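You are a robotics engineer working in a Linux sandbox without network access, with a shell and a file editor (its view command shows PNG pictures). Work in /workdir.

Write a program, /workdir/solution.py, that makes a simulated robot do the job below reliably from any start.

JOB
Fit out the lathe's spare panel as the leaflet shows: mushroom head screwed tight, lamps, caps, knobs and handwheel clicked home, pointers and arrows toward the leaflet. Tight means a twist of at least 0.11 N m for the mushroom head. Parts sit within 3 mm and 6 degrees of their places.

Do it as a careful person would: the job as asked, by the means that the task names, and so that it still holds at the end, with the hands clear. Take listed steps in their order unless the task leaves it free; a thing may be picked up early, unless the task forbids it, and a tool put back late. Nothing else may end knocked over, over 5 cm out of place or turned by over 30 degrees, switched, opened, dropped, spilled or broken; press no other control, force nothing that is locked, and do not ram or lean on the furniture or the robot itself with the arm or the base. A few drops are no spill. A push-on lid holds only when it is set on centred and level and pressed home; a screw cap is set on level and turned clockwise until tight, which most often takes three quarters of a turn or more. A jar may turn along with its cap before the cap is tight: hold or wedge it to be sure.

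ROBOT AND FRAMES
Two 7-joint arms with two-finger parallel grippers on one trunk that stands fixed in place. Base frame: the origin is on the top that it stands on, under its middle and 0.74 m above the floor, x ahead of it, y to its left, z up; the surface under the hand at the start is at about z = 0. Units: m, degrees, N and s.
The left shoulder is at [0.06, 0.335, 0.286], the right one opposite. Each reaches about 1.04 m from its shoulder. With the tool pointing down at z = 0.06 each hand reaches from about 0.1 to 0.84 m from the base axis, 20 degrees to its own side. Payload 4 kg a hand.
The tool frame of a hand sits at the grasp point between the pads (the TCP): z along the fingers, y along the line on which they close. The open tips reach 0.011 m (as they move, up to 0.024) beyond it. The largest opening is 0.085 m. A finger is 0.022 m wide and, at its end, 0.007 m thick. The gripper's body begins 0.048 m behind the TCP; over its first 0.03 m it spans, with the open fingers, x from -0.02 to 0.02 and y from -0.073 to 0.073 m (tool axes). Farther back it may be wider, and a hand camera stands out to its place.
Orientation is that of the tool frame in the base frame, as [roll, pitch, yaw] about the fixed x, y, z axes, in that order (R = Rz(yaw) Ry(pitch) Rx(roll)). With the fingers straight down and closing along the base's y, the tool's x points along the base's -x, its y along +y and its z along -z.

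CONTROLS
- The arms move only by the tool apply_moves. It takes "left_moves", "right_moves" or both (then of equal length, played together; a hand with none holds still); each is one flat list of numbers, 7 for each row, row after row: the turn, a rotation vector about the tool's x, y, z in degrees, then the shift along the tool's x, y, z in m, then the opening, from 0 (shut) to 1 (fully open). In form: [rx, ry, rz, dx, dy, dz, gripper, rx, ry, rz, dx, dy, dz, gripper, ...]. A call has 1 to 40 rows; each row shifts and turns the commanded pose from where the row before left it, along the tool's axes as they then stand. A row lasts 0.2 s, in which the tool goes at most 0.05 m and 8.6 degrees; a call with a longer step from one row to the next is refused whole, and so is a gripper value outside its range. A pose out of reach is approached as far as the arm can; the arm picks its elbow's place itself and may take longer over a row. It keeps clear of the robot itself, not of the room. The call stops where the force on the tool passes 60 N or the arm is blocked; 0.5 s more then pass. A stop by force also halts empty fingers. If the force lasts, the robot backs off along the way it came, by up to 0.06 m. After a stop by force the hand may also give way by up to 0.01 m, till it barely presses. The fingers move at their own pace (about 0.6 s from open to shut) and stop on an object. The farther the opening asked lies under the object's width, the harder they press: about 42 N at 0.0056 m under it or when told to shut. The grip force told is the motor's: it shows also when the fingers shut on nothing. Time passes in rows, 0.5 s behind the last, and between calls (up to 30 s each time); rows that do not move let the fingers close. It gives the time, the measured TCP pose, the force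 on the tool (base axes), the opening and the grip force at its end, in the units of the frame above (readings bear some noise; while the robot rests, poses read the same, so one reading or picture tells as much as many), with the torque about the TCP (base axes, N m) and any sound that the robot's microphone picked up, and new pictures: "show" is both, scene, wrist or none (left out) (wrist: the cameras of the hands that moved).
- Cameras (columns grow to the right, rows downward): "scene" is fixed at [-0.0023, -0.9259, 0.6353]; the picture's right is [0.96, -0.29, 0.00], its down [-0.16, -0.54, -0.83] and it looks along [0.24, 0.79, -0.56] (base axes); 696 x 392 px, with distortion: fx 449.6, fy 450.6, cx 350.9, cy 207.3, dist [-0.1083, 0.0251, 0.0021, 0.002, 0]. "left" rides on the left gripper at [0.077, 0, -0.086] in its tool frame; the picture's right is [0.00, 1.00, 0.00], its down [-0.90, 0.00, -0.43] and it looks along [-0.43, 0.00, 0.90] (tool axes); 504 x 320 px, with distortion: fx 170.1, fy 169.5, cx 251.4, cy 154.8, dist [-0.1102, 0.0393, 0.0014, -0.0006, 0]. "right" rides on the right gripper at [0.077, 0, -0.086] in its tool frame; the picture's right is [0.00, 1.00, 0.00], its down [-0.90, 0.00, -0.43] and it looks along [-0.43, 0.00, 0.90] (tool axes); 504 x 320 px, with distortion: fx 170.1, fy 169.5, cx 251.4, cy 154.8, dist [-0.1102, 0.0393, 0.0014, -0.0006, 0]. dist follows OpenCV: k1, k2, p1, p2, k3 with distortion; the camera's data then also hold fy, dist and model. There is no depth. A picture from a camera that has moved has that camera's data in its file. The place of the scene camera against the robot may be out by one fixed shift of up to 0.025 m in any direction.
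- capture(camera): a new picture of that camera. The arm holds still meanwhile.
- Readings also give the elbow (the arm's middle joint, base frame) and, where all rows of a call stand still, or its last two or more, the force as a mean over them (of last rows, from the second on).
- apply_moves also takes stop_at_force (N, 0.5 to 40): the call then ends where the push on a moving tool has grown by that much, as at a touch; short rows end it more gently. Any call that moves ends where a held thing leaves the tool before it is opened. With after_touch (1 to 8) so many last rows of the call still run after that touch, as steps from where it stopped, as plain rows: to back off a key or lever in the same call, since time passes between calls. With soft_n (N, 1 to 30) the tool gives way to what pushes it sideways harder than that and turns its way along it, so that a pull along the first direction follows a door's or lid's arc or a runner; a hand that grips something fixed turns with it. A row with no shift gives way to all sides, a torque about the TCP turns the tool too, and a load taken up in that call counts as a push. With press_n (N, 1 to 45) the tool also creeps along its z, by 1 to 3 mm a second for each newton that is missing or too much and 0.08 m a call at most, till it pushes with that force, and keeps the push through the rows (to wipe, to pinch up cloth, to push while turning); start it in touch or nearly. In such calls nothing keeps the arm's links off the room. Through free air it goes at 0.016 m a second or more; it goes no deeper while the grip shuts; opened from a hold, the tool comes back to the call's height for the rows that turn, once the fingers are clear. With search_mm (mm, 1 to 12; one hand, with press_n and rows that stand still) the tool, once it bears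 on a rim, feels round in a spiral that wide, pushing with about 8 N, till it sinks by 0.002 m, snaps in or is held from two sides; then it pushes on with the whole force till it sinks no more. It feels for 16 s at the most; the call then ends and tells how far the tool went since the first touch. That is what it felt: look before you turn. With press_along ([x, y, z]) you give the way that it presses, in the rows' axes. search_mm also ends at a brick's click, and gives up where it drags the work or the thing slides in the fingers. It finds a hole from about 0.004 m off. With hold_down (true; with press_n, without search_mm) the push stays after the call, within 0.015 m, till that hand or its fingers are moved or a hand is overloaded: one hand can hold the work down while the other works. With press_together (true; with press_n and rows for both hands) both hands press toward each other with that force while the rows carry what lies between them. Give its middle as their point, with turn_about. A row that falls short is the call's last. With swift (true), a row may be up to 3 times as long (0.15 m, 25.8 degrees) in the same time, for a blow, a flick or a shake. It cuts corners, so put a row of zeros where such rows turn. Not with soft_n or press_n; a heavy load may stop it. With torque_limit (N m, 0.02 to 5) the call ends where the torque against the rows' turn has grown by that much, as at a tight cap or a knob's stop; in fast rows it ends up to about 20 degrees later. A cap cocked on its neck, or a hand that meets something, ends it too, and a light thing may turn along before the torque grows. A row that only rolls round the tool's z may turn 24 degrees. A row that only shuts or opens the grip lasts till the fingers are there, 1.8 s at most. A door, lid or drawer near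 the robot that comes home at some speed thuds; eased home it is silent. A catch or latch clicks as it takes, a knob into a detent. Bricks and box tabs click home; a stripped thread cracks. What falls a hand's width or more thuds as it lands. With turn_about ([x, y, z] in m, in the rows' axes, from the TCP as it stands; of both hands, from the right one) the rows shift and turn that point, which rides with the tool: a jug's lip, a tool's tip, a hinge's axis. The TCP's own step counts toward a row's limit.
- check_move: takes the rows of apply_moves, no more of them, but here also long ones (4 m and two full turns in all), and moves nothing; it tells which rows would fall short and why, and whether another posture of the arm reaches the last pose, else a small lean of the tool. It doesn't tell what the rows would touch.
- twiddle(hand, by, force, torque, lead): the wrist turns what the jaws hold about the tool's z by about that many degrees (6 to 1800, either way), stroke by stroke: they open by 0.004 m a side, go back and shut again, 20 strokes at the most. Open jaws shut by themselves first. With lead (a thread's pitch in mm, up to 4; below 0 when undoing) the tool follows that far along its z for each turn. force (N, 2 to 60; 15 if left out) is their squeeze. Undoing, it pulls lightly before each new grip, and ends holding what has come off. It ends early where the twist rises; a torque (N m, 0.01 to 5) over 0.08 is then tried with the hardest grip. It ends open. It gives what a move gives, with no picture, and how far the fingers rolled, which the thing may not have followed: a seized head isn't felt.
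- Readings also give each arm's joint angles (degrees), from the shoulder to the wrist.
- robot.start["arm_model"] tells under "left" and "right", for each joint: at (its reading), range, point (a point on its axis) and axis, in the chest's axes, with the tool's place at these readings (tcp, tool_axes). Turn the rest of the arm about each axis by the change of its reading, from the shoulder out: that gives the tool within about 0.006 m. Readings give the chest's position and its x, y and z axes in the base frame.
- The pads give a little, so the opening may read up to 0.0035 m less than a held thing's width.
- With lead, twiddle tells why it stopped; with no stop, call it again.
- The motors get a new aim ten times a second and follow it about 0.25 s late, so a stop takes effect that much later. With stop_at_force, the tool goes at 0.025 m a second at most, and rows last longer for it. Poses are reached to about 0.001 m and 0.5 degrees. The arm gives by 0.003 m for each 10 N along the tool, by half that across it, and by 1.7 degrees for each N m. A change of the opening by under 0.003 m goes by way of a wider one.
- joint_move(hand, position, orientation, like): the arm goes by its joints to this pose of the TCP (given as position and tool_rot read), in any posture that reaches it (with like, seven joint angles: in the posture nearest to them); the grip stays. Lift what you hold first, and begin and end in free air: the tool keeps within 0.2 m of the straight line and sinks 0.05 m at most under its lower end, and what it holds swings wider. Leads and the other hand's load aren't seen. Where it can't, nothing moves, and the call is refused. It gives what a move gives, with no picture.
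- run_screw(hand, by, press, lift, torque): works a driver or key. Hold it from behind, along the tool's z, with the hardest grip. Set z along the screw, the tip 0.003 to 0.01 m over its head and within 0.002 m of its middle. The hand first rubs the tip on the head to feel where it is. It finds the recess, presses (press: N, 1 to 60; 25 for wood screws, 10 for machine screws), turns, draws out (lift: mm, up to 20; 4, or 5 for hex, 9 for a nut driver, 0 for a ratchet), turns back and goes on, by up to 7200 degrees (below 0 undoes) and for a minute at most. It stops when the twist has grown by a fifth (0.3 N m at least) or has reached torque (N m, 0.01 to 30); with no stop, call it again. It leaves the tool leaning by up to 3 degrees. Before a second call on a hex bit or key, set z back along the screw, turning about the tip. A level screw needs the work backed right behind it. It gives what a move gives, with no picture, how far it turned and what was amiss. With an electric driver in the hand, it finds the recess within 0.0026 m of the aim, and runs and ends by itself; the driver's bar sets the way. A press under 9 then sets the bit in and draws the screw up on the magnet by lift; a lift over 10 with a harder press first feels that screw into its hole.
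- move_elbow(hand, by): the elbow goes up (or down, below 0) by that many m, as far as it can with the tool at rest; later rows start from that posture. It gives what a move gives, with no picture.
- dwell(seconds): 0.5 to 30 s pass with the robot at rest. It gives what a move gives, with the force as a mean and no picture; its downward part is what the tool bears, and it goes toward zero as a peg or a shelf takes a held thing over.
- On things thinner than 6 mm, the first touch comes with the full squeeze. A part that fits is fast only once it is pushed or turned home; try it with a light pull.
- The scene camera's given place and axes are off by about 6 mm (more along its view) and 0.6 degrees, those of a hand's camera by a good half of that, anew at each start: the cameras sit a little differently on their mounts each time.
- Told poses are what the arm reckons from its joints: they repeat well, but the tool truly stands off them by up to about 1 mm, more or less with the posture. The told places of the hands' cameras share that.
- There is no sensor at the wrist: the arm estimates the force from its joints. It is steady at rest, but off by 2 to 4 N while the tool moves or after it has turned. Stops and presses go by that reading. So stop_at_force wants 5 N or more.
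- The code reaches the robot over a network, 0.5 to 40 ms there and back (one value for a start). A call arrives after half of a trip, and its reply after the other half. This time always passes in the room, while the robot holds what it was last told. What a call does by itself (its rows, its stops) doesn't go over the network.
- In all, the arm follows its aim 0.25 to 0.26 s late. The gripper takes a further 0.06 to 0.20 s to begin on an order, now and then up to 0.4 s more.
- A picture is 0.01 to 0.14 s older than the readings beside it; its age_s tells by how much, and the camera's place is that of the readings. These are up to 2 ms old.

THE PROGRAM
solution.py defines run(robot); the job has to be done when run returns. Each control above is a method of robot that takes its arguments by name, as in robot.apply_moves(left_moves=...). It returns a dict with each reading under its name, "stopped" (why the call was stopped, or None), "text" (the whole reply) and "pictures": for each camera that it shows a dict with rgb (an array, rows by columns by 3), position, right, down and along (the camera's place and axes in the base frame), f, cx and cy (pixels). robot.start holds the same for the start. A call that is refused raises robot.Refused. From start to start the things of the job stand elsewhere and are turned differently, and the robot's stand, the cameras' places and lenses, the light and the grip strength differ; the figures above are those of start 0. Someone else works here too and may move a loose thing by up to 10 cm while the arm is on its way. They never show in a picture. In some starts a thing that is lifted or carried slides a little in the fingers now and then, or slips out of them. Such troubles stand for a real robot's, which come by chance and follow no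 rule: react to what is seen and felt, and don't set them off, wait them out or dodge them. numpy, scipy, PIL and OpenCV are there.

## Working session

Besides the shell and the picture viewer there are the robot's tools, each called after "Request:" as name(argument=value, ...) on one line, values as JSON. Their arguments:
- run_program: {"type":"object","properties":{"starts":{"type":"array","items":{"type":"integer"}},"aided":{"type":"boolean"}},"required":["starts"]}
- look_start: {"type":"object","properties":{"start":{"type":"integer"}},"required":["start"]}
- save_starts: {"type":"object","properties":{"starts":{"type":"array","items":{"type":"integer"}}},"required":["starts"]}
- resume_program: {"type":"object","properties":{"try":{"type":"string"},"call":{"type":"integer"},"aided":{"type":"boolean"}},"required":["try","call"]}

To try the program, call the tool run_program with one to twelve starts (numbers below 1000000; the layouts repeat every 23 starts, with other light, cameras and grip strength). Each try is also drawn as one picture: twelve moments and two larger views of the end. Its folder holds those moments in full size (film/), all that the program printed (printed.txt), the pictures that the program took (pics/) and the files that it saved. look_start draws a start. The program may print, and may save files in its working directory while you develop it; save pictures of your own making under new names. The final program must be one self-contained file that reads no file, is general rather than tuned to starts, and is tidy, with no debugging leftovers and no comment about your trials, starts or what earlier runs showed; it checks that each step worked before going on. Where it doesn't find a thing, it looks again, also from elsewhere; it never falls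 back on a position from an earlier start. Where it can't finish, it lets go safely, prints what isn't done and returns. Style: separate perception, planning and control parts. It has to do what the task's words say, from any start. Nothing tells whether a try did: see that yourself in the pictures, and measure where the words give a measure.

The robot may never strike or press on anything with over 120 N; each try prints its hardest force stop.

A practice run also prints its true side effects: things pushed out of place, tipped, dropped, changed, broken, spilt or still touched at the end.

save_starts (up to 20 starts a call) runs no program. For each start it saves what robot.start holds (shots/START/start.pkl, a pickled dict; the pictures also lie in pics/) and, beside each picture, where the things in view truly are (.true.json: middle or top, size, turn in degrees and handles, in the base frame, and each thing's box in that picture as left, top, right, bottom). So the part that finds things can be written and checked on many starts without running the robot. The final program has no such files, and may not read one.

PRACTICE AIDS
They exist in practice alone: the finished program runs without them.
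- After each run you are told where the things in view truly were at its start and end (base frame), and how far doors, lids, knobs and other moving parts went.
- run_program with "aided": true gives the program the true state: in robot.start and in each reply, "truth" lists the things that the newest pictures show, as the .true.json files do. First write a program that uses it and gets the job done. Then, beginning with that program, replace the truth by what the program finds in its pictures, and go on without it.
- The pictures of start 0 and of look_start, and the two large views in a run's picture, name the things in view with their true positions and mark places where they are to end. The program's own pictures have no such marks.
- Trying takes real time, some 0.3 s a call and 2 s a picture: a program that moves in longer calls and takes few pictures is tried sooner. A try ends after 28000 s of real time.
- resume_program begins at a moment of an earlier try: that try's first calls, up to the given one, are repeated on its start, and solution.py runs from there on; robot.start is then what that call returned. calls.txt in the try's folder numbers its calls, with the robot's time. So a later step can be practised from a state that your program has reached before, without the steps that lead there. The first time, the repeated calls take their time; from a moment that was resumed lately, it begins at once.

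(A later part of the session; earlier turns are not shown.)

```bash
cd /workdir && cat src/p5*.py
```

```text
# ======================================================================================
# Control
# ======================================================================================

class Setback(Exception):
    """A step did not work out; the job looks again and has another go."""


@contextmanager
def reported():
    """Tells of a setback and goes on."""
    try:
        yield
    except Setback as setback:
        print("Setback:", setback)


class Hand:
    """One arm of the robot: its readings, its camera and its basic moves."""

    def __init__(self, robot, side, readings):
        self.robot, self.side, self.readings = robot, side, readings
        self.mount = Mount()
        self.aim = self.tool       # the commanded pose, on which the rows build
        self.fingers = self.opening
        self.heard = ""

    def read(self, name):
        return np.asarray(self.readings[f"{self.side}_{name}"], float)

    @property
    def tool(self):
        return frame(self.read("position"), Rotation.from_euler("xyz", self.read("tool_rot"), degrees=True).as_matrix())

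    @property
    def opening(self):
        return float(np.clip(self.read("opening"), 0.0, MAX_OPENING))

    @property
    def holding(self):
        return self.fingers == 0 and self.opening > 3 * MM

    def call(self, control, **arguments):
        try:
            reply = getattr(self.robot, control)(**arguments)
        except self.robot.Refused as refusal:
            raise Setback(f"{control} was refused: {refusal}") from refusal
        self.readings.update(reply)
        self.heard += str(reply.get("heard") or "")
        return reply

    def rows(self, poses):
        """The rows that lead from the commanded pose through the poses."""
        numbers = []
        for before, after in zip([self.aim] + poses, poses):
            step = inverse(before) @ after
            numbers += [*np.degrees(rotation_vector(step[:3, :3])), *step[:3, 3], self.fingers / MAX_OPENING]
        return {f"{self.side}_moves": [float(number) for number in numbers]}

    def reaches(self, poses):
        thinned = poses[::-(len(poses) // 40 + 1)][::-1]
        return "fall short" not in self.call("check_move", **self.rows(thinned))["text"]

    def play(self, poses, **options):
        """Goes through the poses, a row for each; gives the reason if it was stopped."""
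        for first in range(0, len(poses), 40):
            stretch = poses[first:first + 40]
            stopped = self.call("apply_moves", **self.rows(stretch), **options)["stopped"]
            self.aim = self.tool if stopped or "press_n" in options else stretch[-1]
            if stopped:
                return stopped
        return None

    def glide(self, poses):
        """Goes through free air and comes to rest, where the measured pose shows the commanded one."""
        stopped = self.play(poses + poses[-1:] * 3)
        if stopped:
            raise Setback(stopped)
        error = inverse(self.aim) @ self.tool
        share = 1.0 if distance(self.aim, self.tool) > MM or angle_between(self.aim, self.tool) > 0.5 else 0.3
        self.aim = self.aim @ nudge(share * np.r_[error[:3, 3], rotation_vector(error[:3, :3])])

    def move(self, goal):
        self.glide(straight(self.aim, goal, 0.012))

    def lift(self, height):
        self.move(raised(self.aim, height))

    def feel_toward(self, goal, step, slack=np.inf):
        """Goes slowly toward the goal till a touch; gives whether it came within `slack`.

        The force reading can deceive, so a touch farther off is tried a second time.
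        """
        for _ in range(2):
            self.play(straight(self.aim, goal, step) + [goal] * 2, stop_at_force=7)
            if distance(self.tool, goal) < slack:
                return True
        return False

    def press(self, force, **options):
        downward = [float(-number) for number in self.aim[2, :3]]
        self.play([self.aim] * 8, press_n=force, press_along=downward, **options)

    def set_fingers(self, opening):
        self.fingers = float(np.clip(opening, 0.0, MAX_OPENING))
        self.play([self.aim] * 3)

    def take_posture(self, joints, tool):
        angles = Rotation.from_matrix(tool[:3, :3]).as_euler("xyz", degrees=True)
        self.call("joint_move", hand=self.side, position=tool[:3, 3].tolist(), orientation=angles.tolist(),
                  like=np.degrees(joints).tolist())
        self.aim = self.tool

    def screw(self, degrees, torque):
        """Turns what is between the jaws clockwise; gives how far, and whether the torque was reached."""
        reply = self.call("twiddle", hand=self.side, by=degrees, force=20, torque=torque, lead=THREAD_PITCH)
        self.aim, self.fingers = self.tool, self.opening
        return float(reply.get("fingers rolled", 0.0)), "torque asked for" in (reply["stopped"] or "")

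    def look(self):
        picture = self.call("capture", camera=self.side)["pictures"][self.side]
        return View(picture, self.tool, self.opening, self.mount)


class Rig:
    """Both hands, led along the planner's routes; one works while the other waits aside."""

    def __init__(self, robot, readings, planner):
        self.hands = {side: Hand(robot, side, readings) for side in HANDS}
        self.planner = planner
        self.busy = None

    def go(self, hand, goal, load=None):
        if distance(hand.aim, goal) < 0.3 * MM and angle_between(hand.aim, goal) < 0.3:
            return
        routes = self.planner.routes(hand.side, hand.aim, goal, max(hand.opening, hand.fingers), load)
        route = next(filter(hand.reaches, itertools.islice(routes, 6)), None)
        if route is None:
            raise Setback(f"no clear way for the {hand.side} hand")
        hand.glide(route)
        if distance(hand.tool, goal) > 0.01 or angle_between(hand.tool, goal) > 4:
            raise Setback(f"the {hand.side} hand fell short")

    def straighten(self, hand, tolerated=45.0):
        """Brings the elbow back up if it has wandered to one side."""
        arm = self.planner.arms[hand.side]
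        if abs(hand.read("joint angles")[2]) <= tolerated:
            return
        radius, bearing, height, twist = arm.stance(hand.aim)[:4]
        for level in (max(height, 0.2), HIGH + 0.05):
            goal = arm.pose(np.clip(radius, 0.3, 0.55), bearing, level, np.clip(twist, -130, 130))
            with suppress(Setback):
                if level > hand.aim[2, 3] + 0.005:
                    self.go(hand, raised(hand.aim, level - hand.aim[2, 3]))
                postures = self.planner.straightening(hand.side, goal, hand.opening)
                for joints in postures:
                    hand.take_posture(joints, arm.chain(joints)[2])
                if postures:
                    return

    def reach(self, hand, goal):
        """Brings an empty hand to a pose, by way of a fresh posture if need be."""
        self.straighten(hand)
        try:
            self.go(hand, goal)
        except Setback:
            self.straighten(hand, tolerated=-1)
            self.go(hand, goal)

    def park(self, hand):
        goal = self.planner.parking(hand.side)
        if distance(hand.aim, goal) > 0.02 or angle_between(hand.aim, goal) > 10:
            self.reach(hand, goal)
            self.straighten(hand, tolerated=15)

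    def use(self, side):
        """Gives one hand the bench to itself."""
        hand, other = self.hands[side], self.hands[opposite(side)]
        try:
            self.park(other)
        except Setback:
            self.park(hand)
            self.park(other)
        self.busy = side
        return hand
```

```bash
cd /workdir && cat src/p6*.py
```

```text
# ======================================================================================
# The job
# ======================================================================================

class Scout:
    """Moves the cameras about to find the panel, the leaflet and the parts."""

    def __init__(self, bench, planner, rig):
        self.bench, self.planner, self.rig = bench, planner, rig
        self.views = {}
        self.mislaid = {}          # for each kind that was moved or lost: where it was last seen
        self.dismissed = []        # what the present search has looked at in vain

    def look(self, hand, sought=None):
        return self.study(hand.look(), sought)

    def study(self, view, sought=None):
        self.bench.update(*find_parts(view, self.bench, self.planner.screens(), sought))
        return view

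    def look_from(self, side, pose, sought=None):
        hand = self.ready(side)
        hand.fingers = MAX_OPENING
        self.rig.reach(hand, pose)
        return self.look(hand, sought)

    def find_furniture(self, pictures):
        hands = self.rig.hands.values()
        self.views = {hand.side: View(pictures[hand.side], hand.tool, hand.opening, hand.mount) for hand in hands}
        views = list(self.views.values())
        for hand in hands:
            hand.lift(max(HIGH + 0.02 - hand.aim[2, 3], 0.0))
        lookouts = [(0.36, 0.26, 0), (0.52, 0.24, 0), (0.4, 0.24, -80), (0.36, 0.17, 50), (0.34, 0.28, -140)]
        for (x, y, yaw), hand in itertools.product(lookouts, sorted(hands, key=lambda hand: abs(hand.aim[1, 3]))):
            sign = 1 if hand.side == "left" else -1
            with suppress(Setback):
                self.rig.reach(hand, shift(x, sign * y, HIGH + 0.02) @ turn("z", sign * yaw) @ DOWN)
                views.append(hand.look())
            if self.bench.panel is None:
                self.bench.panel = find_panel(views[-3:])
            if self.bench.panel is not None:
                self.bench.leaflet = find_leaflet(views, self.bench.panel)
            if self.bench.leaflet is not None:
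                break
        if self.bench.panel is None:
            raise Setback("the panel is nowhere to be seen")

    def calibrate(self, hand):
        """Measures where the hand's camera sits, and with it where the panel is for this hand."""
        hand.fingers = MAX_OPENING
        views = []
        for pose in self.planner.calibration_poses(hand.side):
            with suppress(Setback):
                self.rig.reach(hand, pose)
                views.append(hand.look())
        mount = calibrate(views, self.bench.panel, self.bench.hides_panel) if len(views) > 1 else None
        if mount is None:
            afresh = find_panel(views)
            if afresh is not None and not self.bench.fitted:
                self.bench.panel = afresh
            raise Setback(f"the {hand.side} camera does not make out the panel")
        hand.mount, self.bench.panel = mount, mount.panel
        for view in views:
            self.study(view.moved(view.tool, mount))

    def ready(self, side):
        """A hand with the bench to itself and its camera measured."""
        hand = self.rig.use(side)
        if hand.mount.panel is None:
            self.calibrate(hand)
        return hand

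    @cached_property
    def outlooks(self):
        """Spots where parts may lie, and viewpoints, each with its chance of showing a part at each spot."""
        points, screens = self.bench.spots(), self.planner.screens()
        views = [(side, self.views[side].moved(pose)) for side, pose in self.planner.viewpoints()]
        return points, [(side, view.tool, 0.9 * view.covers(points, screens)
                         * ramp(np.linalg.norm(points - view.eye, axis=1), 0.38, 0.28)) for side, view in views]

    def survey(self, centre, spread, sought=None):
        """Looks over the bench from around `centre` outward; yields after each look."""
        points, outlooks = self.outlooks
        outlooks = list(outlooks)
        offsets = (points - centre) @ self.bench.panel[:3, :2] / spread
        weights = 0.004 + np.exp(-0.5 * np.sum(offsets ** 2, 1))

        def worth(outlook):
            side, pose, chances = outlook
            return weights @ chances / (1 + 0.5 * distance(self.rig.hands[side].aim, pose) + 0.4 * (side != self.rig.busy))

        for _ in range(min(len(outlooks), 40 if sought else 24)):
            outlooks.sort(key=worth)
            side, pose, chances = outlooks.pop()
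            with suppress(Setback):
                self.look_from(side, pose, sought)
                weights *= 1 - chances
            yield True

    def take_stock(self):
        def missing(kind):
            return sum(seat.kind is kind for seat in SEATS) > sum(part.certainty > SURE for part in self.bench.lying_about(kind))

        looks = self.survey(self.bench.panel[:3, 3], (0.35, 0.2))
        while any(map(missing, KINDS)) and next(looks, False):
            pass

    def examine(self, suspect, seat, shunned):
        """Looks closely at what seems to be a part, from several sides if in doubt; gives what it is, or None."""
        plan = self.planner.plan(suspect, seat, self.rig.busy, shunned)
        side, grasp = (plan.side, suspect.pose @ plan.grasp) if plan else (self.rig.busy, DOWN)
        trusted = suspect.certainty > SURE and suspect.kind not in self.mislaid
        views, eyes, part = [], [], None
        suspect.seen_from = np.inf
        while len(eyes) < 4 and not (part and part.certainty > SURE and len(views) > 2 - trusted):
            lookout = self.planner.lookout(part or suspect, self.views[side], side, grasp, eyes)
            if lookout is None:
                break
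            eyes.append((lookout[1] @ CAMERA_IN_TOOL)[:3, 3])
            with suppress(Setback):
                views.append(self.look_from(*lookout))
                there = [other for other in self.bench.loose if other.clashes(suspect)]
                if len(views) == 1 and not there:
                    self.study(views[0], suspect.kind)
                    return None
                if trusted and there and there[0] is not suspect and there[0].resembles(suspect):
                    return there[0]
                if len(views) > 1:
                    part = identify(views, suspect, self.bench, self.planner.screens())
        if len(views) < 2 and suspect.certainty > SURE:
            return suspect
        self.bench.update([part] if part else [], [suspect])
        if part is None or part.kind is not suspect.kind:
            self.dismissed.append(suspect)
        return part

    def find(self, seat, shunned):
        """A loose part for a seat that a close look has borne out; None if none is to be found."""
        kind, looks, self.dismissed = seat.kind, None, []
        for _ in range(70):
            suspects = [part for part in self.bench.lying_about(kind)
                        if sum(map(part.clashes, self.dismissed)) <= (part.certainty > SURE)]
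            if suspects:
                part = self.examine(suspects[0], seat, shunned)
                if part and part.kind is kind:
                    return part
                if suspects[0].certainty > SURE:
                    self.mislaid[kind], looks = suspects[0].centre, None
            else:
                spread = 0.08 if kind in self.mislaid else 0.3
                looks = looks or self.survey(self.mislaid.get(kind, self.bench.panel[:3, 3]), spread, kind)
                if not next(looks, False):
                    break
        return None


class Carry:
    """One hand's handling of one part, from the grasp to the release."""

    def __init__(self, bench, rig, plan):
        self.bench, self.rig, self.plan = bench, rig, plan
        self.hand, self.kind, self.seat = rig.hands[plan.side], plan.part.kind, plan.seat
        self.held = inverse(plan.grasp)
        self.panel = self.hand.mount.panel
        self.aloft = False

    @property
    def pose(self):
        return self.hand.tool @ self.held

    @property
    def proud(self):
        """How many millimetres the part stands above its place."""
        return (self.pose[2, 3] - self.seat.pose(self.panel)[2, 3]) / MM

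    @property
    def gripped(self):
        return abs(self.hand.opening - self.plan.grip.width) < 3.5 * MM

    def check_grip(self):
        if not self.gripped:
            raise Setback(f"the fingers do not have the {self.kind.name}")

    def come_near(self):
        self.hand.set_fingers(self.plan.grip.opening)
        self.rig.reach(self.hand, raised(self.plan.part.pose @ self.plan.grasp, HOVER))

    def take(self):
        hand, plan = self.hand, self.plan
        goal = plan.part.pose @ plan.grasp
        hand.move(raised(goal, 0.035))
        if not hand.feel_toward(goal, 0.004, slack=2.5 * MM):
            raise Setback(f"the fingers met something beside the {self.kind.name}")
        hand.set_fingers(0)
        self.check_grip()
        self.held = inverse(hand.tool) @ plan.part.pose
        self.held[1, 3] = inverse(plan.grasp)[1, 3]
        if plan.grip.hold.squares or lean(plan.part.pose) > 10:
            self.held[:3, :3] = plan.grasp[:3, :3].T
        if not self.see() and self.seat and self.kind.directed:
            raise Setback(f"the {self.kind.name} no longer lies as it was seen")
        self.aloft = True
        hand.lift(HOVER)

    def see(self):
        """Measures in one picture where the panel is and how the part sits in the fingers; gives whether the part showed."""
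        def hidden(points, eye):
            back = inverse(self.pose)
            return self.bench.hides_panel(points, eye) | self.kind.shape.hides(carry(back, points), carry(back, eye), margin=MM)

        view = self.hand.look()
        held, share = fit_held(view, self.kind, self.held, self.plan.grip.hold.squares, self.aloft)
        if share > 0.3:
            self.held = held
        self.panel = fit_panel(view, self.panel, hidden)
        return self.held is held

    def tool_for(self, target):
        return target @ inverse(self.held)

    def over_seat(self, height):
        twist = heading(self.plan.target) - heading(self.panel) if not self.kind.directed else 0.0
        return self.tool_for(self.seat.pose(self.panel, height) @ turn("z", twist))

    def bring(self, goal):
        self.rig.go(self.hand, goal, carry(self.held, self.kind.shape.corners))

    def line_up(self):
        for _ in range(4):
            self.hand.move(self.over_seat(self.seat.entry + 7))
            self.check_grip()
            self.see()
            goal = self.over_seat(self.seat.entry + 7)
            if distance(self.hand.tool, goal) < 1.2 * MM and angle_between(self.hand.tool, goal) < 1.5:
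                break
        self.hand.move(self.over_seat(self.seat.entry + 3))

    def lower(self, expected):
        """Lets the part down on its post; gives whether it then stands no more than `expected` proud."""
        self.line_up()
        self.hand.feel_toward(self.over_seat(self.seat.home - 3), 0.002)
        if self.gripped and self.proud > expected:
            self.hand.press(12, search_mm=4)
        return self.gripped and self.proud <= expected

    def lay(self):
        return self.lower(2.0)

    def click(self):
        self.hand.heard = ""
        if self.lower(3.0):
            for force in (14, 22):
                self.hand.press(force)
                if "snap" in self.hand.heard:
                    break
        return "snap" in self.hand.heard and self.proud < 6

    def screw(self):
        if not self.lower(THREAD_LENGTH + 2.0):
            return False
        self.hand.press(6)
        return True

    def install(self):
        self.bring(raised(self.over_seat(self.seat.home), HOVER))
        for _ in range(3):
            if getattr(self, self.seat.fixing)():
                self.aloft = False
                return
            self.check_grip()
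            self.hand.lift(self.over_seat(self.seat.entry + 7)[2, 3] - self.hand.aim[2, 3])
        raise Setback(f"the {self.seat.label} does not go home")

    def set_down(self, target):
        self.bring(raised(self.tool_for(target), HOVER))
        self.see()
        self.hand.move(raised(self.tool_for(target), 0.012))
        self.hand.feel_toward(raised(self.tool_for(target), -0.001), 0.0015, slack=4 * MM)
        self.hand.play([self.hand.tool] * 2)
        self.aloft = False

    def put_back(self):
        """Sets the part down on the bench as it lay; where no spot can be reached, on whatever is below."""
        part = self.plan.part
        spots = [self.kind.rested(frame(spot[:3, 3], part.pose[:3, :3]), 0.0)
                 for spot in self.rig.planner.free_spots(self.plan.side, part)]
        for spot in spots if part.level else [part.pose] + spots:
            if self.aloft and self.hand.holding:
                with reported():
                    self.set_down(spot)
        if self.aloft and self.hand.holding:
            self.hand.feel_toward(self.tool_for(self.kind.rested(self.pose, 0.0)), 0.004)

    def let_go(self):
        self.hand.set_fingers(max(self.plan.grip.opening, self.hand.opening))
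        self.hand.lift(HOVER)


class Job:
    """Fits the parts in the leaflet's order and keeps count of what is done."""

    ATTEMPTS = 8
    TIME_LIMIT = 5000          # seconds after which nothing new is begun

    def __init__(self, robot):
        self.readings = dict(robot.start)
        self.bench = Bench()
        self.planner = Planner(self.bench, self.readings)
        self.rig = Rig(robot, self.readings, self.planner)
        self.scout = Scout(self.bench, self.planner, self.rig)
        self.done = []
        self.perched = {}          # for a seat: a part that may sit loose on its post
        self.screwed = 0.0         # the degrees by which the mushroom head has been turned on its thread

    def carry_out(self, plan):
        """Takes a part and seats it or sets it down; whatever happens, the hand ends empty."""
        hand, seat, kind = self.scout.ready(plan.side), plan.seat, plan.part.kind
        handling = Carry(self.bench, self.rig, plan)
        handling.come_near()
        self.bench.update([], [plan.part])
        with reported():
            handling.take()
            if seat:
                handling.install()
                self.bench.fitted[seat] = Part(kind, seat.pose(self.bench.panel))
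            else:
                handling.set_down(plan.target)
        if handling.aloft:
            handling.put_back()
        left_at = handling.pose
        with reported():
            handling.let_go()
        view = hand.look()
        if seat in self.bench.fitted and seat.fixing != "screw" and seat_is_empty(view, seat, handling.panel):
            del self.bench.fitted[seat]
        if seat in self.bench.fitted:
            self.scout.study(view)
            return
        self.scout.mislaid[kind], known = left_at[:3, 3], self.bench.lying_about(kind)
        self.scout.study(view, kind)
        turned_up = any(part.certainty > SURE and not any(map(part.clashes, known)) for part in self.bench.lying_about(kind))
        if seat and handling.aloft and not turned_up and np.linalg.norm((left_at - plan.target)[:2, 3]) < 0.012:
            self.perched[seat] = Part(kind, raised(plan.target, 0 if seat.fixing == "lay" else 2 * MM))

    def place(self, seat, shunned):
        """Has one go at bringing a part to its seat, or nearer to it; gives False if there is no such part."""
        part = self.perched.pop(seat, None) or self.scout.find(seat, shunned)
        if part is None:
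            return False
        plan = self.planner.plan(part, seat, self.rig.busy, shunned)
        if plan is None:
            self.scout.mislaid[seat.kind] = part.centre
            raise Setback(f"no hand can get at the {part.kind.name}")
        shunned.append((plan.side, part.pose @ plan.grasp))
        self.carry_out(plan)
        return True

    def tighten(self, seat):
        """Screws a part that stands on its thread down till the twist rises."""
        plan = self.planner.turning_plan(self.bench.fitted[seat], seat, self.rig.busy)
        if plan is None:
            raise Setback(f"no hand has room to turn the {seat.label}")
        hand = self.scout.ready(plan.side)
        hand.fingers = plan.grip.opening
        self.rig.reach(hand, raised(plan.target @ plan.grasp, HOVER))
        panel = fit_panel(hand.look(), hand.mount.panel, self.bench.hides_panel)
        thread, tight = 360 * THREAD_LENGTH / THREAD_PITCH, False
        for _ in range(16):
            height = seat.home + THREAD_LENGTH * ramp(self.screwed, thread, 0)
            hand.glide(next(self.planner.ways(plan.side, hand.aim, seat.pose(panel, height) @ plan.grasp)))
            rolled, tight = hand.screw(120, 2 * TIGHT)
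            self.screwed += rolled
            if tight and rolled < 20:
                break
        hand.lift(HOVER)
        self.scout.look(hand)
        if not tight:
            self.perched[seat], self.screwed = self.bench.fitted.pop(seat), 0.0
            raise Setback(f"the {seat.label} does not take its thread")
        if self.screwed < thread / 2:
            raise Setback(f"the {seat.label} sticks before it is home")

    def fill(self, seat):
        """Gives whether the seat ends with its part made fast."""
        shunned = []
        for _ in range(self.ATTEMPTS):
            if self.readings["time"] > self.TIME_LIMIT:
                break
            with reported():
                if seat not in self.bench.fitted and not self.place(seat, shunned):
                    print(f"No {seat.kind.name} is to be found.")
                    return False
                if seat in self.bench.fitted:
                    if seat.fixing == "screw":
                        self.tighten(seat)
                    return True
        return False

    def do(self):
        with reported():
            self.scout.find_furniture(self.readings["pictures"])
            self.scout.take_stock()
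            for seat in SEATS * 2:
                if seat not in self.done and seat.covers in [None, *self.done] and self.fill(seat):
                    self.done.append(seat)
        for hand in self.rig.hands.values():
            with reported():
                self.rig.park(hand)
        undone = [seat.label for seat in SEATS if seat not in self.done]
        print("Not done: " + ", ".join(undone) if undone else "The panel is fitted out.")


def run(robot):
    Job(robot).do()
```

Request:
run_program(starts=[205,206,207,208,209,210,211,212,213,214,215,216])

```text
start 205: the program ran to its end; ended at 853 s after 392 calls; force stops 0; side effects: none; picture: runs/023_start205/film.png
truly, at the start (base frame, m): stop collar middle [0.357, 0.228, 0.005], turned -175.0 degrees; scale ring middle [0.134, -0.449, 0.005], turned 151.0 degrees; mushroom head middle [0.126, 0.023, 0.014], turned 68.0 degrees; pilot lamp middle [0.558, 0.127, 0.011], turned 38.0 degrees; button cap middle [0.213, -0.006, 0.015], turned -173.0 degrees; pilot lamp middle [0.429, 0.161, 0.011], turned 89.0 degrees; button cap middle [0.357, -0.009, 0.015], turned -111.0 degrees; mode knob middle [0.407, -0.316, 0.013], turned -156.0 degrees; feed knob middle [0.381, -0.586, 0.013], turned -153.0 degrees; jog key cap middle [0.16, -0.146, 0.008], turned 73.0 degrees; reset key cap middle [0.157, -0.279, 0.008], turned -98.0 degrees; handwheel middle [0.213, -0.554, 0.015], turned 169.0 degrees; leaflet middle [0.58, -0.153, 0.133], turned -97.0 degrees
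truly, at the end (base frame, m): stop collar middle [0.329, -0.092, 0.05], turned 165.0 degrees; scale ring middle [0.275, -0.305, 0.05], turned -139.0 degrees; mushroom head middle [0.329, -0.092, 0.073], turned -51.0 degrees; button cap middle [0.25, -0.088, 0.062], turned 167.0 degrees; button cap middle [0.25, -0.144, 0.062], turned -111.0 degrees; mode knob middle [0.331, -0.168, 0.062], turned -90.0 degrees; feed knob middle [0.331, -0.236, 0.062], turned -90.0 degrees; jog key cap middle [0.25, -0.196, 0.056], turned -90.0 degrees; reset key cap middle [0.25, -0.242, 0.056], turned -90.0 degrees; handwheel middle [0.275, -0.305, 0.072], turned -91.0 degrees
The panel is fitted out.

start 206: the program ran to its end; ended at 1101 s after 491 calls; force stops 0; side effects: none; picture: runs/023_start206/film.png
truly, at the start (base frame, m): stop collar middle [0.017, 0.206, 0.005], turned -175.0 degrees; scale ring middle [0.079, -0.145, 0.005], turned -122.0 degrees; mushroom head middle [0.31, 0.328, 0.014], turned -45.0 degrees; pilot lamp middle [0.332, 0.108, 0.011], turned 84.0 degrees; button cap middle [0.433, 0.224, 0.015], turned -41.0 degrees; pilot lamp middle [0.104, -0.039, 0.011], turned -74.0 degrees; button cap middle [0.141, 0.165, 0.015], turned -72.0 degrees; mode knob middle [0.176, -0.226, 0.013], turned -116.0 degrees; feed knob middle [0.258, -0.33, 0.013], turned -133.0 degrees; jog key cap middle [0.287, -0.276, 0.008], turned 163.0 degrees; reset key cap middle [0.39, -0.457, 0.008], turned -12.0 degrees; handwheel middle [0.294, -0.405, 0.015], turned -49.0 degrees; leaflet middle [0.484, -0.094, 0.133], turned -84.0 degrees; notebook middle [0.57, 0.45, 0.007], turned -96.0 degrees
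truly, at the end (base frame, m): stop collar middle [0.279, 0.059, 0.05], turned 164.0 degrees; scale ring middle [0.225, -0.155, 0.05], turned -103.0 degrees; mushroom head middle [0.279, 0.058, 0.073], turned -93.0 degrees; button cap middle [0.2, 0.062, 0.062], turned -81.0 degrees; button cap middle [0.2, 0.006, 0.062], turned -82.0 degrees; mode knob middle [0.281, -0.018, 0.062], turned -90.0 degrees; feed knob middle [0.281, -0.086, 0.062], turned -90.0 degrees; jog key cap middle [0.2, -0.046, 0.056], turned -90.0 degrees; reset key cap middle [0.2, -0.092, 0.056], turned -90.0 degrees; handwheel middle [0.225, -0.155, 0.072], turned -91.0 degrees
The panel is fitted out.

start 207: the program ran to its end; ended at 1055 s after 475 calls; force stops 0; side effects: none; picture: runs/023_start207/film.png
truly, at the start (base frame, m): stop collar middle [0.469, 0.061, 0.005], turned -146.0 degrees; scale ring middle [0.368, -0.449, 0.005], turned 178.0 degrees; mushroom head middle [0.302, 0.032, 0.014], turned 161.0 degrees; pilot lamp middle [0.353, 0.169, 0.011], turned -171.0 degrees; button cap middle [0.416, 0.227, 0.015], turned -103.0 degrees; pilot lamp middle [0.204, -0.182, 0.011], turned -9.0 degrees; button cap middle [0.137, 0.123, 0.015], turned 76.0 degrees; mode knob middle [0.387, -0.547, 0.013], turned 79.0 degrees; feed knob middle [0.356, -0.371, 0.013], turned 116.0 degrees; jog key cap middle [0.138, -0.135, 0.008], turned -32.0 degrees; reset key cap middle [0.404, -0.168, 0.008], turned -173.0 degrees; handwheel middle [0.259, -0.462, 0.015], turned 5.0 degrees; leaflet middle [0.572, -0.225, 0.133], turned -81.0 degrees; notebook middle [0.62, 0.3, 0.007], turned -96.0 degrees
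truly, at the end (base frame, m): stop collar middle [0.329, -0.092, 0.05], turned 164.0 degrees; scale ring middle [0.275, -0.305, 0.05], turned -152.0 degrees; mushroom head middle [0.329, -0.092, 0.073], turned 142.0 degrees; button cap middle [0.25, -0.088, 0.062], turned -153.0 degrees; button cap middle [0.25, -0.144, 0.062], turned 46.0 degrees; mode knob middle [0.331, -0.168, 0.062], turned -90.0 degrees; feed knob middle [0.331, -0.236, 0.062], turned -89.0 degrees; jog key cap middle [0.25, -0.196, 0.056], turned -90.0 degrees; reset key cap middle [0.25, -0.242, 0.056], turned -90.0 degrees; handwheel middle [0.275, -0.305, 0.072], turned -91.0 degrees
Setback: stopped in row 8 (right hand): the held thing left the tool; the commanded pose is now the measured one
The panel is fitted out.

start 208: the program ran to its end; ended at 890 s after 399 calls; force stops 0; side effects: none; picture: runs/023_start208/film.png
truly, at the start (base frame, m): stop collar middle [0.115, -0.016, 0.005], turned -100.0 degrees; scale ring middle [0.492, -0.305, 0.005], turned -175.0 degrees; mushroom head middle [0.347, 0.35, 0.014], turned 67.0 degrees; pilot lamp middle [0.111, 0.228, 0.011], turned -147.0 degrees; button cap middle [0.455, 0.268, 0.015], turned -64.0 degrees; pilot lamp middle [0.157, 0.327, 0.011], turned -146.0 degrees; button cap middle [0.317, 0.427, 0.015], turned -18.0 degrees; mode knob middle [0.112, -0.173, 0.013], turned -124.0 degrees; feed knob middle [0.383, -0.287, 0.013], turned -33.0 degrees; jog key cap middle [0.401, -0.174, 0.008], turned 120.0 degrees; reset key cap middle [0.232, -0.222, 0.008], turned -117.0 degrees; handwheel middle [0.212, -0.427, 0.015], turned -21.0 degrees; leaflet middle [0.544, 0.014, 0.133],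 turned -86.0 degrees; notebook middle [0.62, 0.5, 0.007], turned -96.0 degrees
truly, at the end (base frame, m): stop collar middle [0.329, 0.108, 0.05], turned -140.0 degrees; scale ring middle [0.275, -0.105, 0.05], turned -125.0 degrees; mushroom head middle [0.329, 0.108, 0.073], turned 29.0 degrees; button cap middle [0.25, 0.112, 0.062], turned -24.0 degrees; button cap middle [0.25, 0.056, 0.062], turned -98.0 degrees; mode knob middle [0.331, 0.032, 0.062], turned -89.0 degrees; feed knob middle [0.331, -0.036, 0.062], turned -90.0 degrees; jog key cap middle [0.25, 0.004, 0.056], turned -90.0 degrees; reset key cap middle [0.25, -0.042, 0.056], turned -89.0 degrees; handwheel middle [0.275, -0.105, 0.072], turned -90.0 degrees
The panel is fitted out.

start 209: the program ran to its end; ended at 1030 s after 450 calls; force stops 0; side effects: none; picture: runs/023_start209/film.png
truly, at the start (base frame, m): stop collar middle [0.494, 0.164, 0.005], turned 158.0 degrees; scale ring middle [0.286, -0.434, 0.005], turned 144.0 degrees; mushroom head middle [0.09, 0.084, 0.014], turned 91.0 degrees; pilot lamp middle [0.217, 0.102, 0.011], turned -143.0 degrees; button cap middle [0.058, -0.147, 0.015], turned -15.0 degrees; pilot lamp middle [0.224, 0.16, 0.011], turned 151.0 degrees; button cap middle [0.359, -0.15, 0.015], turned 48.0 degrees; mode knob middle [0.275, -0.612, 0.013], turned 11.0 degrees; jog key cap middle [0.106, -0.134, 0.008], turned 108.0 degrees; handwheel middle [-0.011, -0.443, 0.015], turned -132.0 degrees; leaflet middle [0.504, -0.257, 0.133], turned -90.0 degrees; notebook middle [0.57, 0.35, 0.007], turned -96.0 degrees
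truly, at the end (base frame, m): stop collar middle [0.279, -0.042, 0.05], turned 158.0 degrees; scale ring middle [0.225, -0.255, 0.05], turned -167.0 degrees; mushroom head middle [0.279, -0.042, 0.073], turned 42.0 degrees; button cap middle [0.2, -0.038, 0.062], turned 5.0 degrees; button cap middle [0.2, -0.094, 0.062], turned 0.0 degrees; mode knob middle [0.281, -0.118, 0.062], turned -90.0 degrees; feed knob middle [0.281, -0.186, 0.062], turned -90.0 degrees; jog key cap middle [0.2, -0.146, 0.056], turned -90.0 degrees; reset key cap middle [0.2, -0.192, 0.056], turned -90.0 degrees; handwheel middle [0.225, -0.255, 0.072], turned -96.0 degrees
The panel is fitted out.

start 210: the program ran to its end; ended at 1023 s after 469 calls; force stops 0; side effects: none; picture: runs/023_start210/film.png
truly, at the start (base frame, m): stop collar middle [0.039, 0.121, 0.005], turned -49.0 degrees; scale ring middle [0.453, -0.248, 0.005], turned -120.0 degrees; mushroom head middle [0.386, 0.294, 0.014], turned 58.0 degrees; pilot lamp middle [0.373, 0.216, 0.011], turned -125.0 degrees; button cap middle [0.116, 0.066, 0.015], turned 83.0 degrees; pilot lamp middle [0.458, 0.084, 0.011], turned -20.0 degrees; button cap middle [0.418, -0.028, 0.015], turned 155.0 degrees; mode knob middle [0.318, -0.45, 0.013], turned 22.0 degrees; feed knob middle [0.289, -0.377, 0.013], turned 53.0 degrees; jog key cap middle [0.369, -0.212, 0.008], turned -19.0 degrees; reset key cap middle [0.123, -0.102, 0.008], turned 137.0 degrees; handwheel middle [0.204, -0.26, 0.015], turned 29.0 degrees; leaflet middle [0.585, 0.031, 0.133], turned -91.0 degrees
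truly, at the end (base frame, m): stop collar middle [0.329, 0.108, 0.05], turned -79.0 degrees; scale ring middle [0.275, -0.106, 0.05], turned -80.0 degrees; mushroom head middle [0.329, 0.108, 0.073], turned 30.0 degrees; button cap middle [0.25, 0.112, 0.062], turned 74.0 degrees; button cap middle [0.25, 0.056, 0.062], turned 175.0 degrees; mode knob middle [0.331, 0.032, 0.062], turned -90.0 degrees; feed knob middle [0.331, -0.036, 0.062], turned -90.0 degrees; jog key cap middle [0.25, 0.004, 0.056], turned -91.0 degrees; reset key cap middle [0.25, -0.042, 0.056], turned -90.0 degrees; handwheel middle [0.275, -0.105, 0.072], turned -90.0 degrees
The panel is fitted out.

start 211: the program ran to its end; ended at 928 s after 409 calls; force stops 0; side effects: none; picture: runs/023_start211/film.png
truly, at the start (base frame, m): stop collar middle [0.105, 0.216, 0.005], turned -71.0 degrees; scale ring middle [0.172, -0.254, 0.005], turned 82.0 degrees; mushroom head middle [0.277, 0.194, 0.014], turned -156.0 degrees; pilot lamp middle [0.35, 0.308, 0.011], turned -86.0 degrees; button cap middle [0.14, 0.055, 0.015], turned -96.0 degrees; pilot lamp middle [0.393, 0.158, 0.011], turned 20.0 degrees; button cap middle [0.381, 0.243, 0.015], turned 86.0 degrees; mode knob middle [0.332, -0.368, 0.013], turned 101.0 degrees; feed knob middle [0.111, -0.403, 0.013], turned -164.0 degrees; jog key cap middle [0.397, -0.296, 0.008], turned -60.0 degrees; reset key cap middle [0.235, -0.344, 0.008], turned 132.0 degrees; handwheel middle [0.435, -0.513, 0.015], turned -117.0 degrees; leaflet middle [0.541, -0.075, 0.133], turned -91.0 degrees; notebook middle [0.62, 0.4, 0.007], turned -96.0 degrees
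truly, at the end (base frame, m): stop collar middle [0.329, 0.008, 0.05], turned -20.0 degrees; scale ring middle [0.275, -0.205, 0.05], turned 143.0 degrees; mushroom head middle [0.329, 0.008, 0.073], turned -134.0 degrees; button cap middle [0.25, 0.012, 0.062], turned -86.0 degrees; button cap middle [0.25, -0.044, 0.062], turned 46.0 degrees; mode knob middle [0.331, -0.068, 0.062], turned -90.0 degrees; feed knob middle [0.331, -0.136, 0.062], turned -91.0 degrees; jog key cap middle [0.25, -0.096, 0.056], turned -90.0 degrees; reset key cap middle [0.25, -0.142, 0.056], turned -90.0 degrees; handwheel middle [0.275, -0.205, 0.072], turned -90.0 degrees
Setback: stopped in row 8 (right hand): the held thing left the tool; the commanded pose is now the measured one
The panel is fitted out.

start 212: the program ran to its end; ended at 1037 s after 468 calls; force stops 0; side effects: none; picture: runs/023_start212/film.png
truly, at the start (base frame, m): stop collar middle [0.341, 0.287, 0.005], turned 166.0 degrees; scale ring middle [0.478, -0.323, 0.005], turned 80.0 degrees; mushroom head middle [0.289, 0.361, 0.014], turned 101.0 degrees; pilot lamp middle [0.067, 0.084, 0.011], turned -163.0 degrees; button cap middle [0.191, -0.006, 0.015], turned -165.0 degrees; pilot lamp middle [0.162, -0.069, 0.011], turned -17.0 degrees; button cap middle [0.157, 0.318, 0.015], turned 102.0 degrees; mode knob middle [0.181, -0.343, 0.013], turned 48.0 degrees; feed knob middle [0.128, -0.166, 0.013], turned 40.0 degrees; jog key cap middle [0.224, -0.222, 0.008], turned 154.0 degrees; reset key cap middle [0.521, -0.386, 0.008], turned 76.0 degrees; handwheel middle [0.291, -0.288, 0.015], turned 46.0 degrees; leaflet middle [0.545, 0.008, 0.133], turned -79.0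 degrees; notebook middle [0.62, 0.5, 0.007], turned -96.0 degrees
truly, at the end (base frame, m): stop collar middle [0.329, 0.108, 0.05], turned 135.0 degrees; scale ring middle [0.275, -0.105, 0.05], turned 129.0 degrees; mushroom head middle [0.329, 0.108, 0.073], turned 94.0 degrees; button cap middle [0.25, 0.112, 0.062], turned -95.0 degrees; button cap middle [0.25, 0.056, 0.062], turned 151.0 degrees; mode knob middle [0.331, 0.032, 0.062], turned -89.0 degrees; feed knob middle [0.331, -0.036, 0.062], turned -90.0 degrees; jog key cap middle [0.25, 0.004, 0.056], turned -90.0 degrees; reset key cap middle [0.25, -0.042, 0.056], turned -90.0 degrees; handwheel middle [0.275, -0.105, 0.072], turned -90.0 degrees
Setback: stopped in row 9 (right hand): the held thing left the tool; the commanded pose is now the measured one
The panel is fitted out.

start 213: the program ran to its end; ended at 809 s after 371 calls; force stops 0; side effects: none; picture: runs/023_start213/film.png
truly, at the start (base frame, m): stop collar middle [0.134, 0.192, 0.005], turned -171.0 degrees; scale ring middle [0.163, -0.149, 0.005], turned 96.0 degrees; mushroom head middle [0.156, -0.034, 0.014], turned 145.0 degrees; pilot lamp middle [0.262, 0.093, 0.011], turned -51.0 degrees; button cap middle [0.345, 0.326, 0.015], turned -103.0 degrees; pilot lamp middle [0.195, 0.035, 0.011], turned 134.0 degrees; button cap middle [0.4, 0.218, 0.015], turned 76.0 degrees; mode knob middle [0.419, -0.336, 0.013], turned -153.0 degrees; feed knob middle [0.245, -0.317, 0.013], turned 98.0 degrees; jog key cap middle [0.378, -0.43, 0.008], turned 132.0 degrees; reset key cap middle [0.164, -0.359, 0.008], turned 5.0 degrees; handwheel middle [0.178, -0.246, 0.015], turned 160.0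 degrees; leaflet middle [0.581, -0.093, 0.133], turned -83.0 degrees; notebook middle [0.62, 0.4, 0.007], turned -96.0 degrees
truly, at the end (base frame, m): stop collar middle [0.33, 0.008, 0.05], turned 179.0 degrees; scale ring middle [0.275, -0.205, 0.05], turned 55.0 degrees; mushroom head middle [0.329, 0.008, 0.073], turned 176.0 degrees; button cap middle [0.25, 0.012, 0.062], turned -163.0 degrees; button cap middle [0.25, -0.044, 0.062], turned 36.0 degrees; mode knob middle [0.331, -0.068, 0.062], turned -90.0 degrees; feed knob middle [0.331, -0.136, 0.062], turned -90.0 degrees; jog key cap middle [0.25, -0.096, 0.056], turned -90.0 degrees; reset key cap middle [0.25, -0.142, 0.056], turned -90.0 degrees; handwheel middle [0.275, -0.205, 0.072], turned -90.0 degrees
The panel is fitted out.

start 214: the program ran to its end; ended at 1024 s after 463 calls; force stops 0; side effects: none; picture: runs/023_start214/film.png
truly, at the start (base frame, m): stop collar middle [0.491, 0.101, 0.005], turned -51.0 degrees; scale ring middle [0.368, -0.457, 0.005], turned 36.0 degrees; mushroom head middle [0.045, -0.105, 0.014], turned -51.0 degrees; pilot lamp middle [0.284, 0.026, 0.011], turned 7.0 degrees; button cap middle [0.286, 0.248, 0.015], turned -84.0 degrees; pilot lamp middle [0.131, -0.149, 0.011], turned 78.0 degrees; button cap middle [0.393, 0.175, 0.015], turned 56.0 degrees; mode knob middle [0.185, -0.131, 0.013], turned 93.0 degrees; feed knob middle [0.164, -0.543, 0.013], turned 25.0 degrees; jog key cap middle [0.146, -0.213, 0.008], turned 162.0 degrees; reset key cap middle [0.275, -0.484, 0.008], turned -90.0 degrees; handwheel middle [0.085, -0.553, 0.015], turned 6.0 degrees; leaflet middle [0.547, -0.183, 0.133],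 turned -90.0 degrees; notebook middle [0.62, 0.3, 0.007], turned -96.0 degrees
truly, at the end (base frame, m): stop collar middle [0.329, -0.092, 0.05], turned -61.0 degrees; scale ring middle [0.275, -0.305, 0.05], turned 66.0 degrees; mushroom head middle [0.329, -0.092, 0.073], turned -21.0 degrees; button cap middle [0.25, -0.088, 0.062], turned -104.0 degrees; button cap middle [0.25, -0.144, 0.062], turned -147.0 degrees; mode knob middle [0.331, -0.168, 0.062], turned -90.0 degrees; feed knob middle [0.331, -0.236, 0.062], turned -87.0 degrees; jog key cap middle [0.25, -0.196, 0.056], turned -89.0 degrees; reset key cap middle [0.25, -0.242, 0.056], turned -91.0 degrees; handwheel middle [0.275, -0.305, 0.072], turned -90.0 degrees
Setback: the fingers do not have the red button cap
Setback: stopped in row 10 (left hand): the held thing left the tool; the commanded pose is now the measured one
The panel is fitted out.

start 215: the program ran to its end; ended at 934 s after 423 calls; force stops 0; side effects: none; picture: runs/023_start215/film.png
truly, at the start (base frame, m): stop collar middle [0.539, 0.279, 0.005], turned -88.0 degrees; scale ring middle [0.305, -0.228, 0.005], turned 113.0 degrees; mushroom head middle [0.399, 0.192, 0.014], turned 163.0 degrees; pilot lamp middle [0.104, 0.04, 0.011], turned 91.0 degrees; button cap middle [0.313, 0.244, 0.015], turned 110.0 degrees; pilot lamp middle [0.158, -0.013, 0.011], turned -134.0 degrees; button cap middle [0.326, 0.349, 0.015], turned 133.0 degrees; mode knob middle [0.157, -0.277, 0.013], turned -177.0 degrees; feed knob middle [0.287, -0.323, 0.013], turned -37.0 degrees; jog key cap middle [0.21, -0.254, 0.008], turned 87.0 degrees; reset key cap middle [0.213, -0.372, 0.008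], turned -127.0 degrees; handwheel middle [0.372, -0.42, 0.015], turned 172.0 degrees; leaflet middle [0.557, -0.007, 0.133], turned -87.0 degrees; notebook middle [0.62, 0.5, 0.007], turned -96.0 degrees
truly, at the end (base frame, m): stop collar middle [0.329, 0.107, 0.05], turned -179.0 degrees; scale ring middle [0.274, -0.105, 0.05], turned 123.0 degrees; mushroom head middle [0.329, 0.108, 0.073], turned 145.0 degrees; button cap middle [0.25, 0.112, 0.062], turned 110.0 degrees; button cap middle [0.25, 0.056, 0.062], turned 124.0 degrees; mode knob middle [0.331, 0.032, 0.062], turned -87.0 degrees; feed knob middle [0.331, -0.036, 0.062], turned -90.0 degrees; jog key cap middle [0.25, 0.004, 0.056], turned -90.0 degrees; reset key cap middle [0.25, -0.042, 0.056], turned -90.0 degrees; handwheel middle [0.275, -0.105, 0.072], turned -89.0 degrees
The panel is fitted out.

start 216: the program ran to its end; ended at 800 s after 368 calls; force stops 0; side effects: none; picture: runs/023_start216/film.png
truly, at the start (base frame, m): stop collar middle [0.33, 0.335, 0.005], turned 46.0 degrees; scale ring middle [0.385, -0.343, 0.005], turned -141.0 degrees; mushroom head middle [0.174, 0.39, 0.014], turned 80.0 degrees; pilot lamp middle [0.316, 0.447, 0.011], turned -13.0 degrees; button cap middle [0.087, 0.2, 0.015], turned 159.0 degrees; pilot lamp middle [0.287, 0.41, 0.011], turned 31.0 degrees; button cap middle [0.36, 0.256, 0.015], turned -6.0 degrees; mode knob middle [0.124, -0.185, 0.013], turned 115.0 degrees; feed knob middle [0.138, -0.123, 0.013], turned -164.0 degrees; jog key cap middle [0.234, -0.172, 0.008], turned -34.0 degrees; reset key cap middle [0.17, -0.058, 0.008], turned -97.0 degrees; handwheel middle [0.223, -0.288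, 0.015], turned 20.0 degrees; leaflet middle [0.51, -0.048, 0.133], turned -88.0 degrees; notebook middle [0.62, 0.5, 0.007], turned -96.0 degrees
truly, at the end (base frame, m): stop collar middle [0.329, 0.108, 0.05], turned 6.0 degrees; scale ring middle [0.275, -0.105, 0.05], turned -91.0 degrees; mushroom head middle [0.329, 0.108, 0.073], turned 164.0 degrees; button cap middle [0.25, 0.112, 0.062], turned -160.0 degrees; button cap middle [0.25, 0.056, 0.062], turned -6.0 degrees; mode knob middle [0.331, 0.032, 0.062], turned -90.0 degrees; feed knob middle [0.331, -0.036, 0.062], turned -90.0 degrees; jog key cap middle [0.25, 0.004, 0.056], turned -90.0 degrees; reset key cap middle [0.25, -0.042, 0.056], turned -90.0 degrees; handwheel middle [0.275, -0.105, 0.072], turned -91.0 degrees
The panel is fitted out.
```

```bash
cd /workdir && cp -r src src_023 && ls runs/023_start209 | head; ls runs/023_start209/pics | tail -12; tail -40 runs/023_start209/calls.txt | cut -c1-260; cat dev/lib.py
```

```text
calls.txt
film
film.png
pics
printed.txt
solution.py
475_right.json
475_right.png
478_right.json
478_right.png
486_right.json
486_right.png
491_right.json
491_right.png
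493_right.json
493_right.png
499_right.json
499_right.png
411 941.8 s capture
412 943.9 s apply_moves
413 944.2 s check_move
414 950.7 s apply_moves
415 952.5 s apply_moves
416 952.5 s capture
417 953.9 s apply_moves
418 956.9 s apply_moves
419 959.0 s apply_moves
420 960.9 s apply_moves
421 963.0 s apply_moves
422 963.1 s capture
423 965.2 s check_move
424 973.3 s apply_moves
425 973.4 s capture
426 975.0 s check_move
427 983.3 s apply_moves
428 983.3 s capture
429 993.2 s apply_moves
430 993.3 s check_move
431 997.8 s apply_moves
432 999.3 s apply_moves
433 1002.0 s apply_moves
434 1003.4 s apply_moves
435 1003.4 s capture
436 1005.5 s apply_moves
437 1005.6 s check_move
438 1010.1 s apply_moves
439 1012.1 s apply_moves
440 1012.1 s capture
441 1013.5 s apply_moves
442 1013.5 s capture
443 1014.9 s apply_moves
444 1017.2 s apply_moves
445 1019.4 s apply_moves
446 1021.1 s apply_moves
447 1023.2 s apply_moves
448 1023.2 s capture
449 1023.8 s check_move
450 1029.9 s apply_moves
import glob,pickle,time,sys,os
for _f in sorted(glob.glob('/workdir/src/p*.py')): exec(compile(open(_f).read(),_f,'exec'))
np.set_printoptions(precision=2,suppress=True,linewidth=170)
def oldviews(run,mounts):
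    out=[]
    for l in pickle.load(open(f'/workdir/runs/{run}/log.pkl','rb')):
        h=l['hand']; r=l['read']
        v=View(l['pic'],frame(r[h+'_position'],Rotation.from_euler('xyz',r[h+'_tool_rot'],degrees=True).as_matrix()),r[h+'_opening'],mounts[h]); v.tag=l['tag']; v.hand=h; out.append(v)
    return out
def crop(v,shape,pose,n=220,pad=1.25,hidden=None,draw=True,gamma=.65):
    uv=v.project(carry(pose,np.vstack([shape.corners,shape.points]))); c=(uv.min(0)+uv.max(0))/2; half=max((uv.max(0)-uv.min(0)).max()/2*pad,12); k=n/2/half
    g=(np.arange(n)-n/2+.5)/k; im=sample(v.rgb,np.stack(np.meshgrid(g+c[0],g+c[1]),-1),cv2.INTER_CUBIC)
    im=np.ascontiguousarray((255*(im.clip(0,255)/255)**gamma).astype(np.uint8)[...,::-1])
    if draw:
        for p in (Edges(v,shape,pose,hidden).pixels-c)*k+n/2-.5:
            x,y=np.round(p).astype(int)
            if 0<=x<n-1 and 0<=y<n-1: im[y,x:x+2]=(255,0,255)
    return im
def sheet(ims,cols,name='v/a.png'):
    ims=list(ims); ims+=[np.zeros_like(ims[0])]*(-len(ims)%cols)
    cv2.imwrite('/workdir/'+name,np.vstack([np.hstack(ims[i:i+cols]) for i in range(0,len(ims),cols)]))
def show(T): return np.r_[T[:3,3]*1e3,np.degrees(rotation_vector(T[:3,:3]))]
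def loadviews(run,own=True):
    run=(glob.glob(f'/workdir/runs/{run}')+glob.glob(f'/workdir/runs/{run}*'))[0]
    out=[]; f=open(run+'/views.pkl','rb'); M={h:Mount() for h in HANDS}
    while True:
        try: d=pickle.load(f)
        except Exception: break
        v=View(d['pic'],d['tool'],d['opening'],M[d['side']]); v.side=d['side']; v.truth=d['truth']; v.call=d['call']; v.index=len(out); out.append(v)
        if own: M[d['side']].pose=d['mount']
    return out,M
NAMES={k.name:k for k in KINDS}
def loadrun(run):
    V,M=loadviews(run); path=(glob.glob(f'/workdir/runs/{run}')+glob.glob(f'/workdir/runs/{run}*'))[0]
    e=pickle.load(open(path+'/end.pkl','rb')); b=Bench(); b.panel=e['panel']; b.leaflet=e['leaflet']
    for s,(m,p) in e['mounts'].items(): M[s].pose=m; M[s].panel=p
    return [v for v in V if v.mount.panel is not None],b,Planner(b,e['start'])
def trueparts(v,top=.04):
    out=[]
    for t in v.truth or []:
        c=np.array(t['centre']); kind=NAMES.get(t['name'])
        if t['name']=='button cap':
            rgb=sample(v.rgb,v.project(c[None]+[0,0,.01]))[0]; kind=GREEN_CAP if rgb[1]>rgb[0] else RED_CAP
        if kind is None or t['foot_top_z'][0]>.001: continue
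        p=Part(kind,frame((c[0],c[1],0))@turn('z',t['yaw']*kind.directed)); p.t=t; out.append(p)
    return out
```

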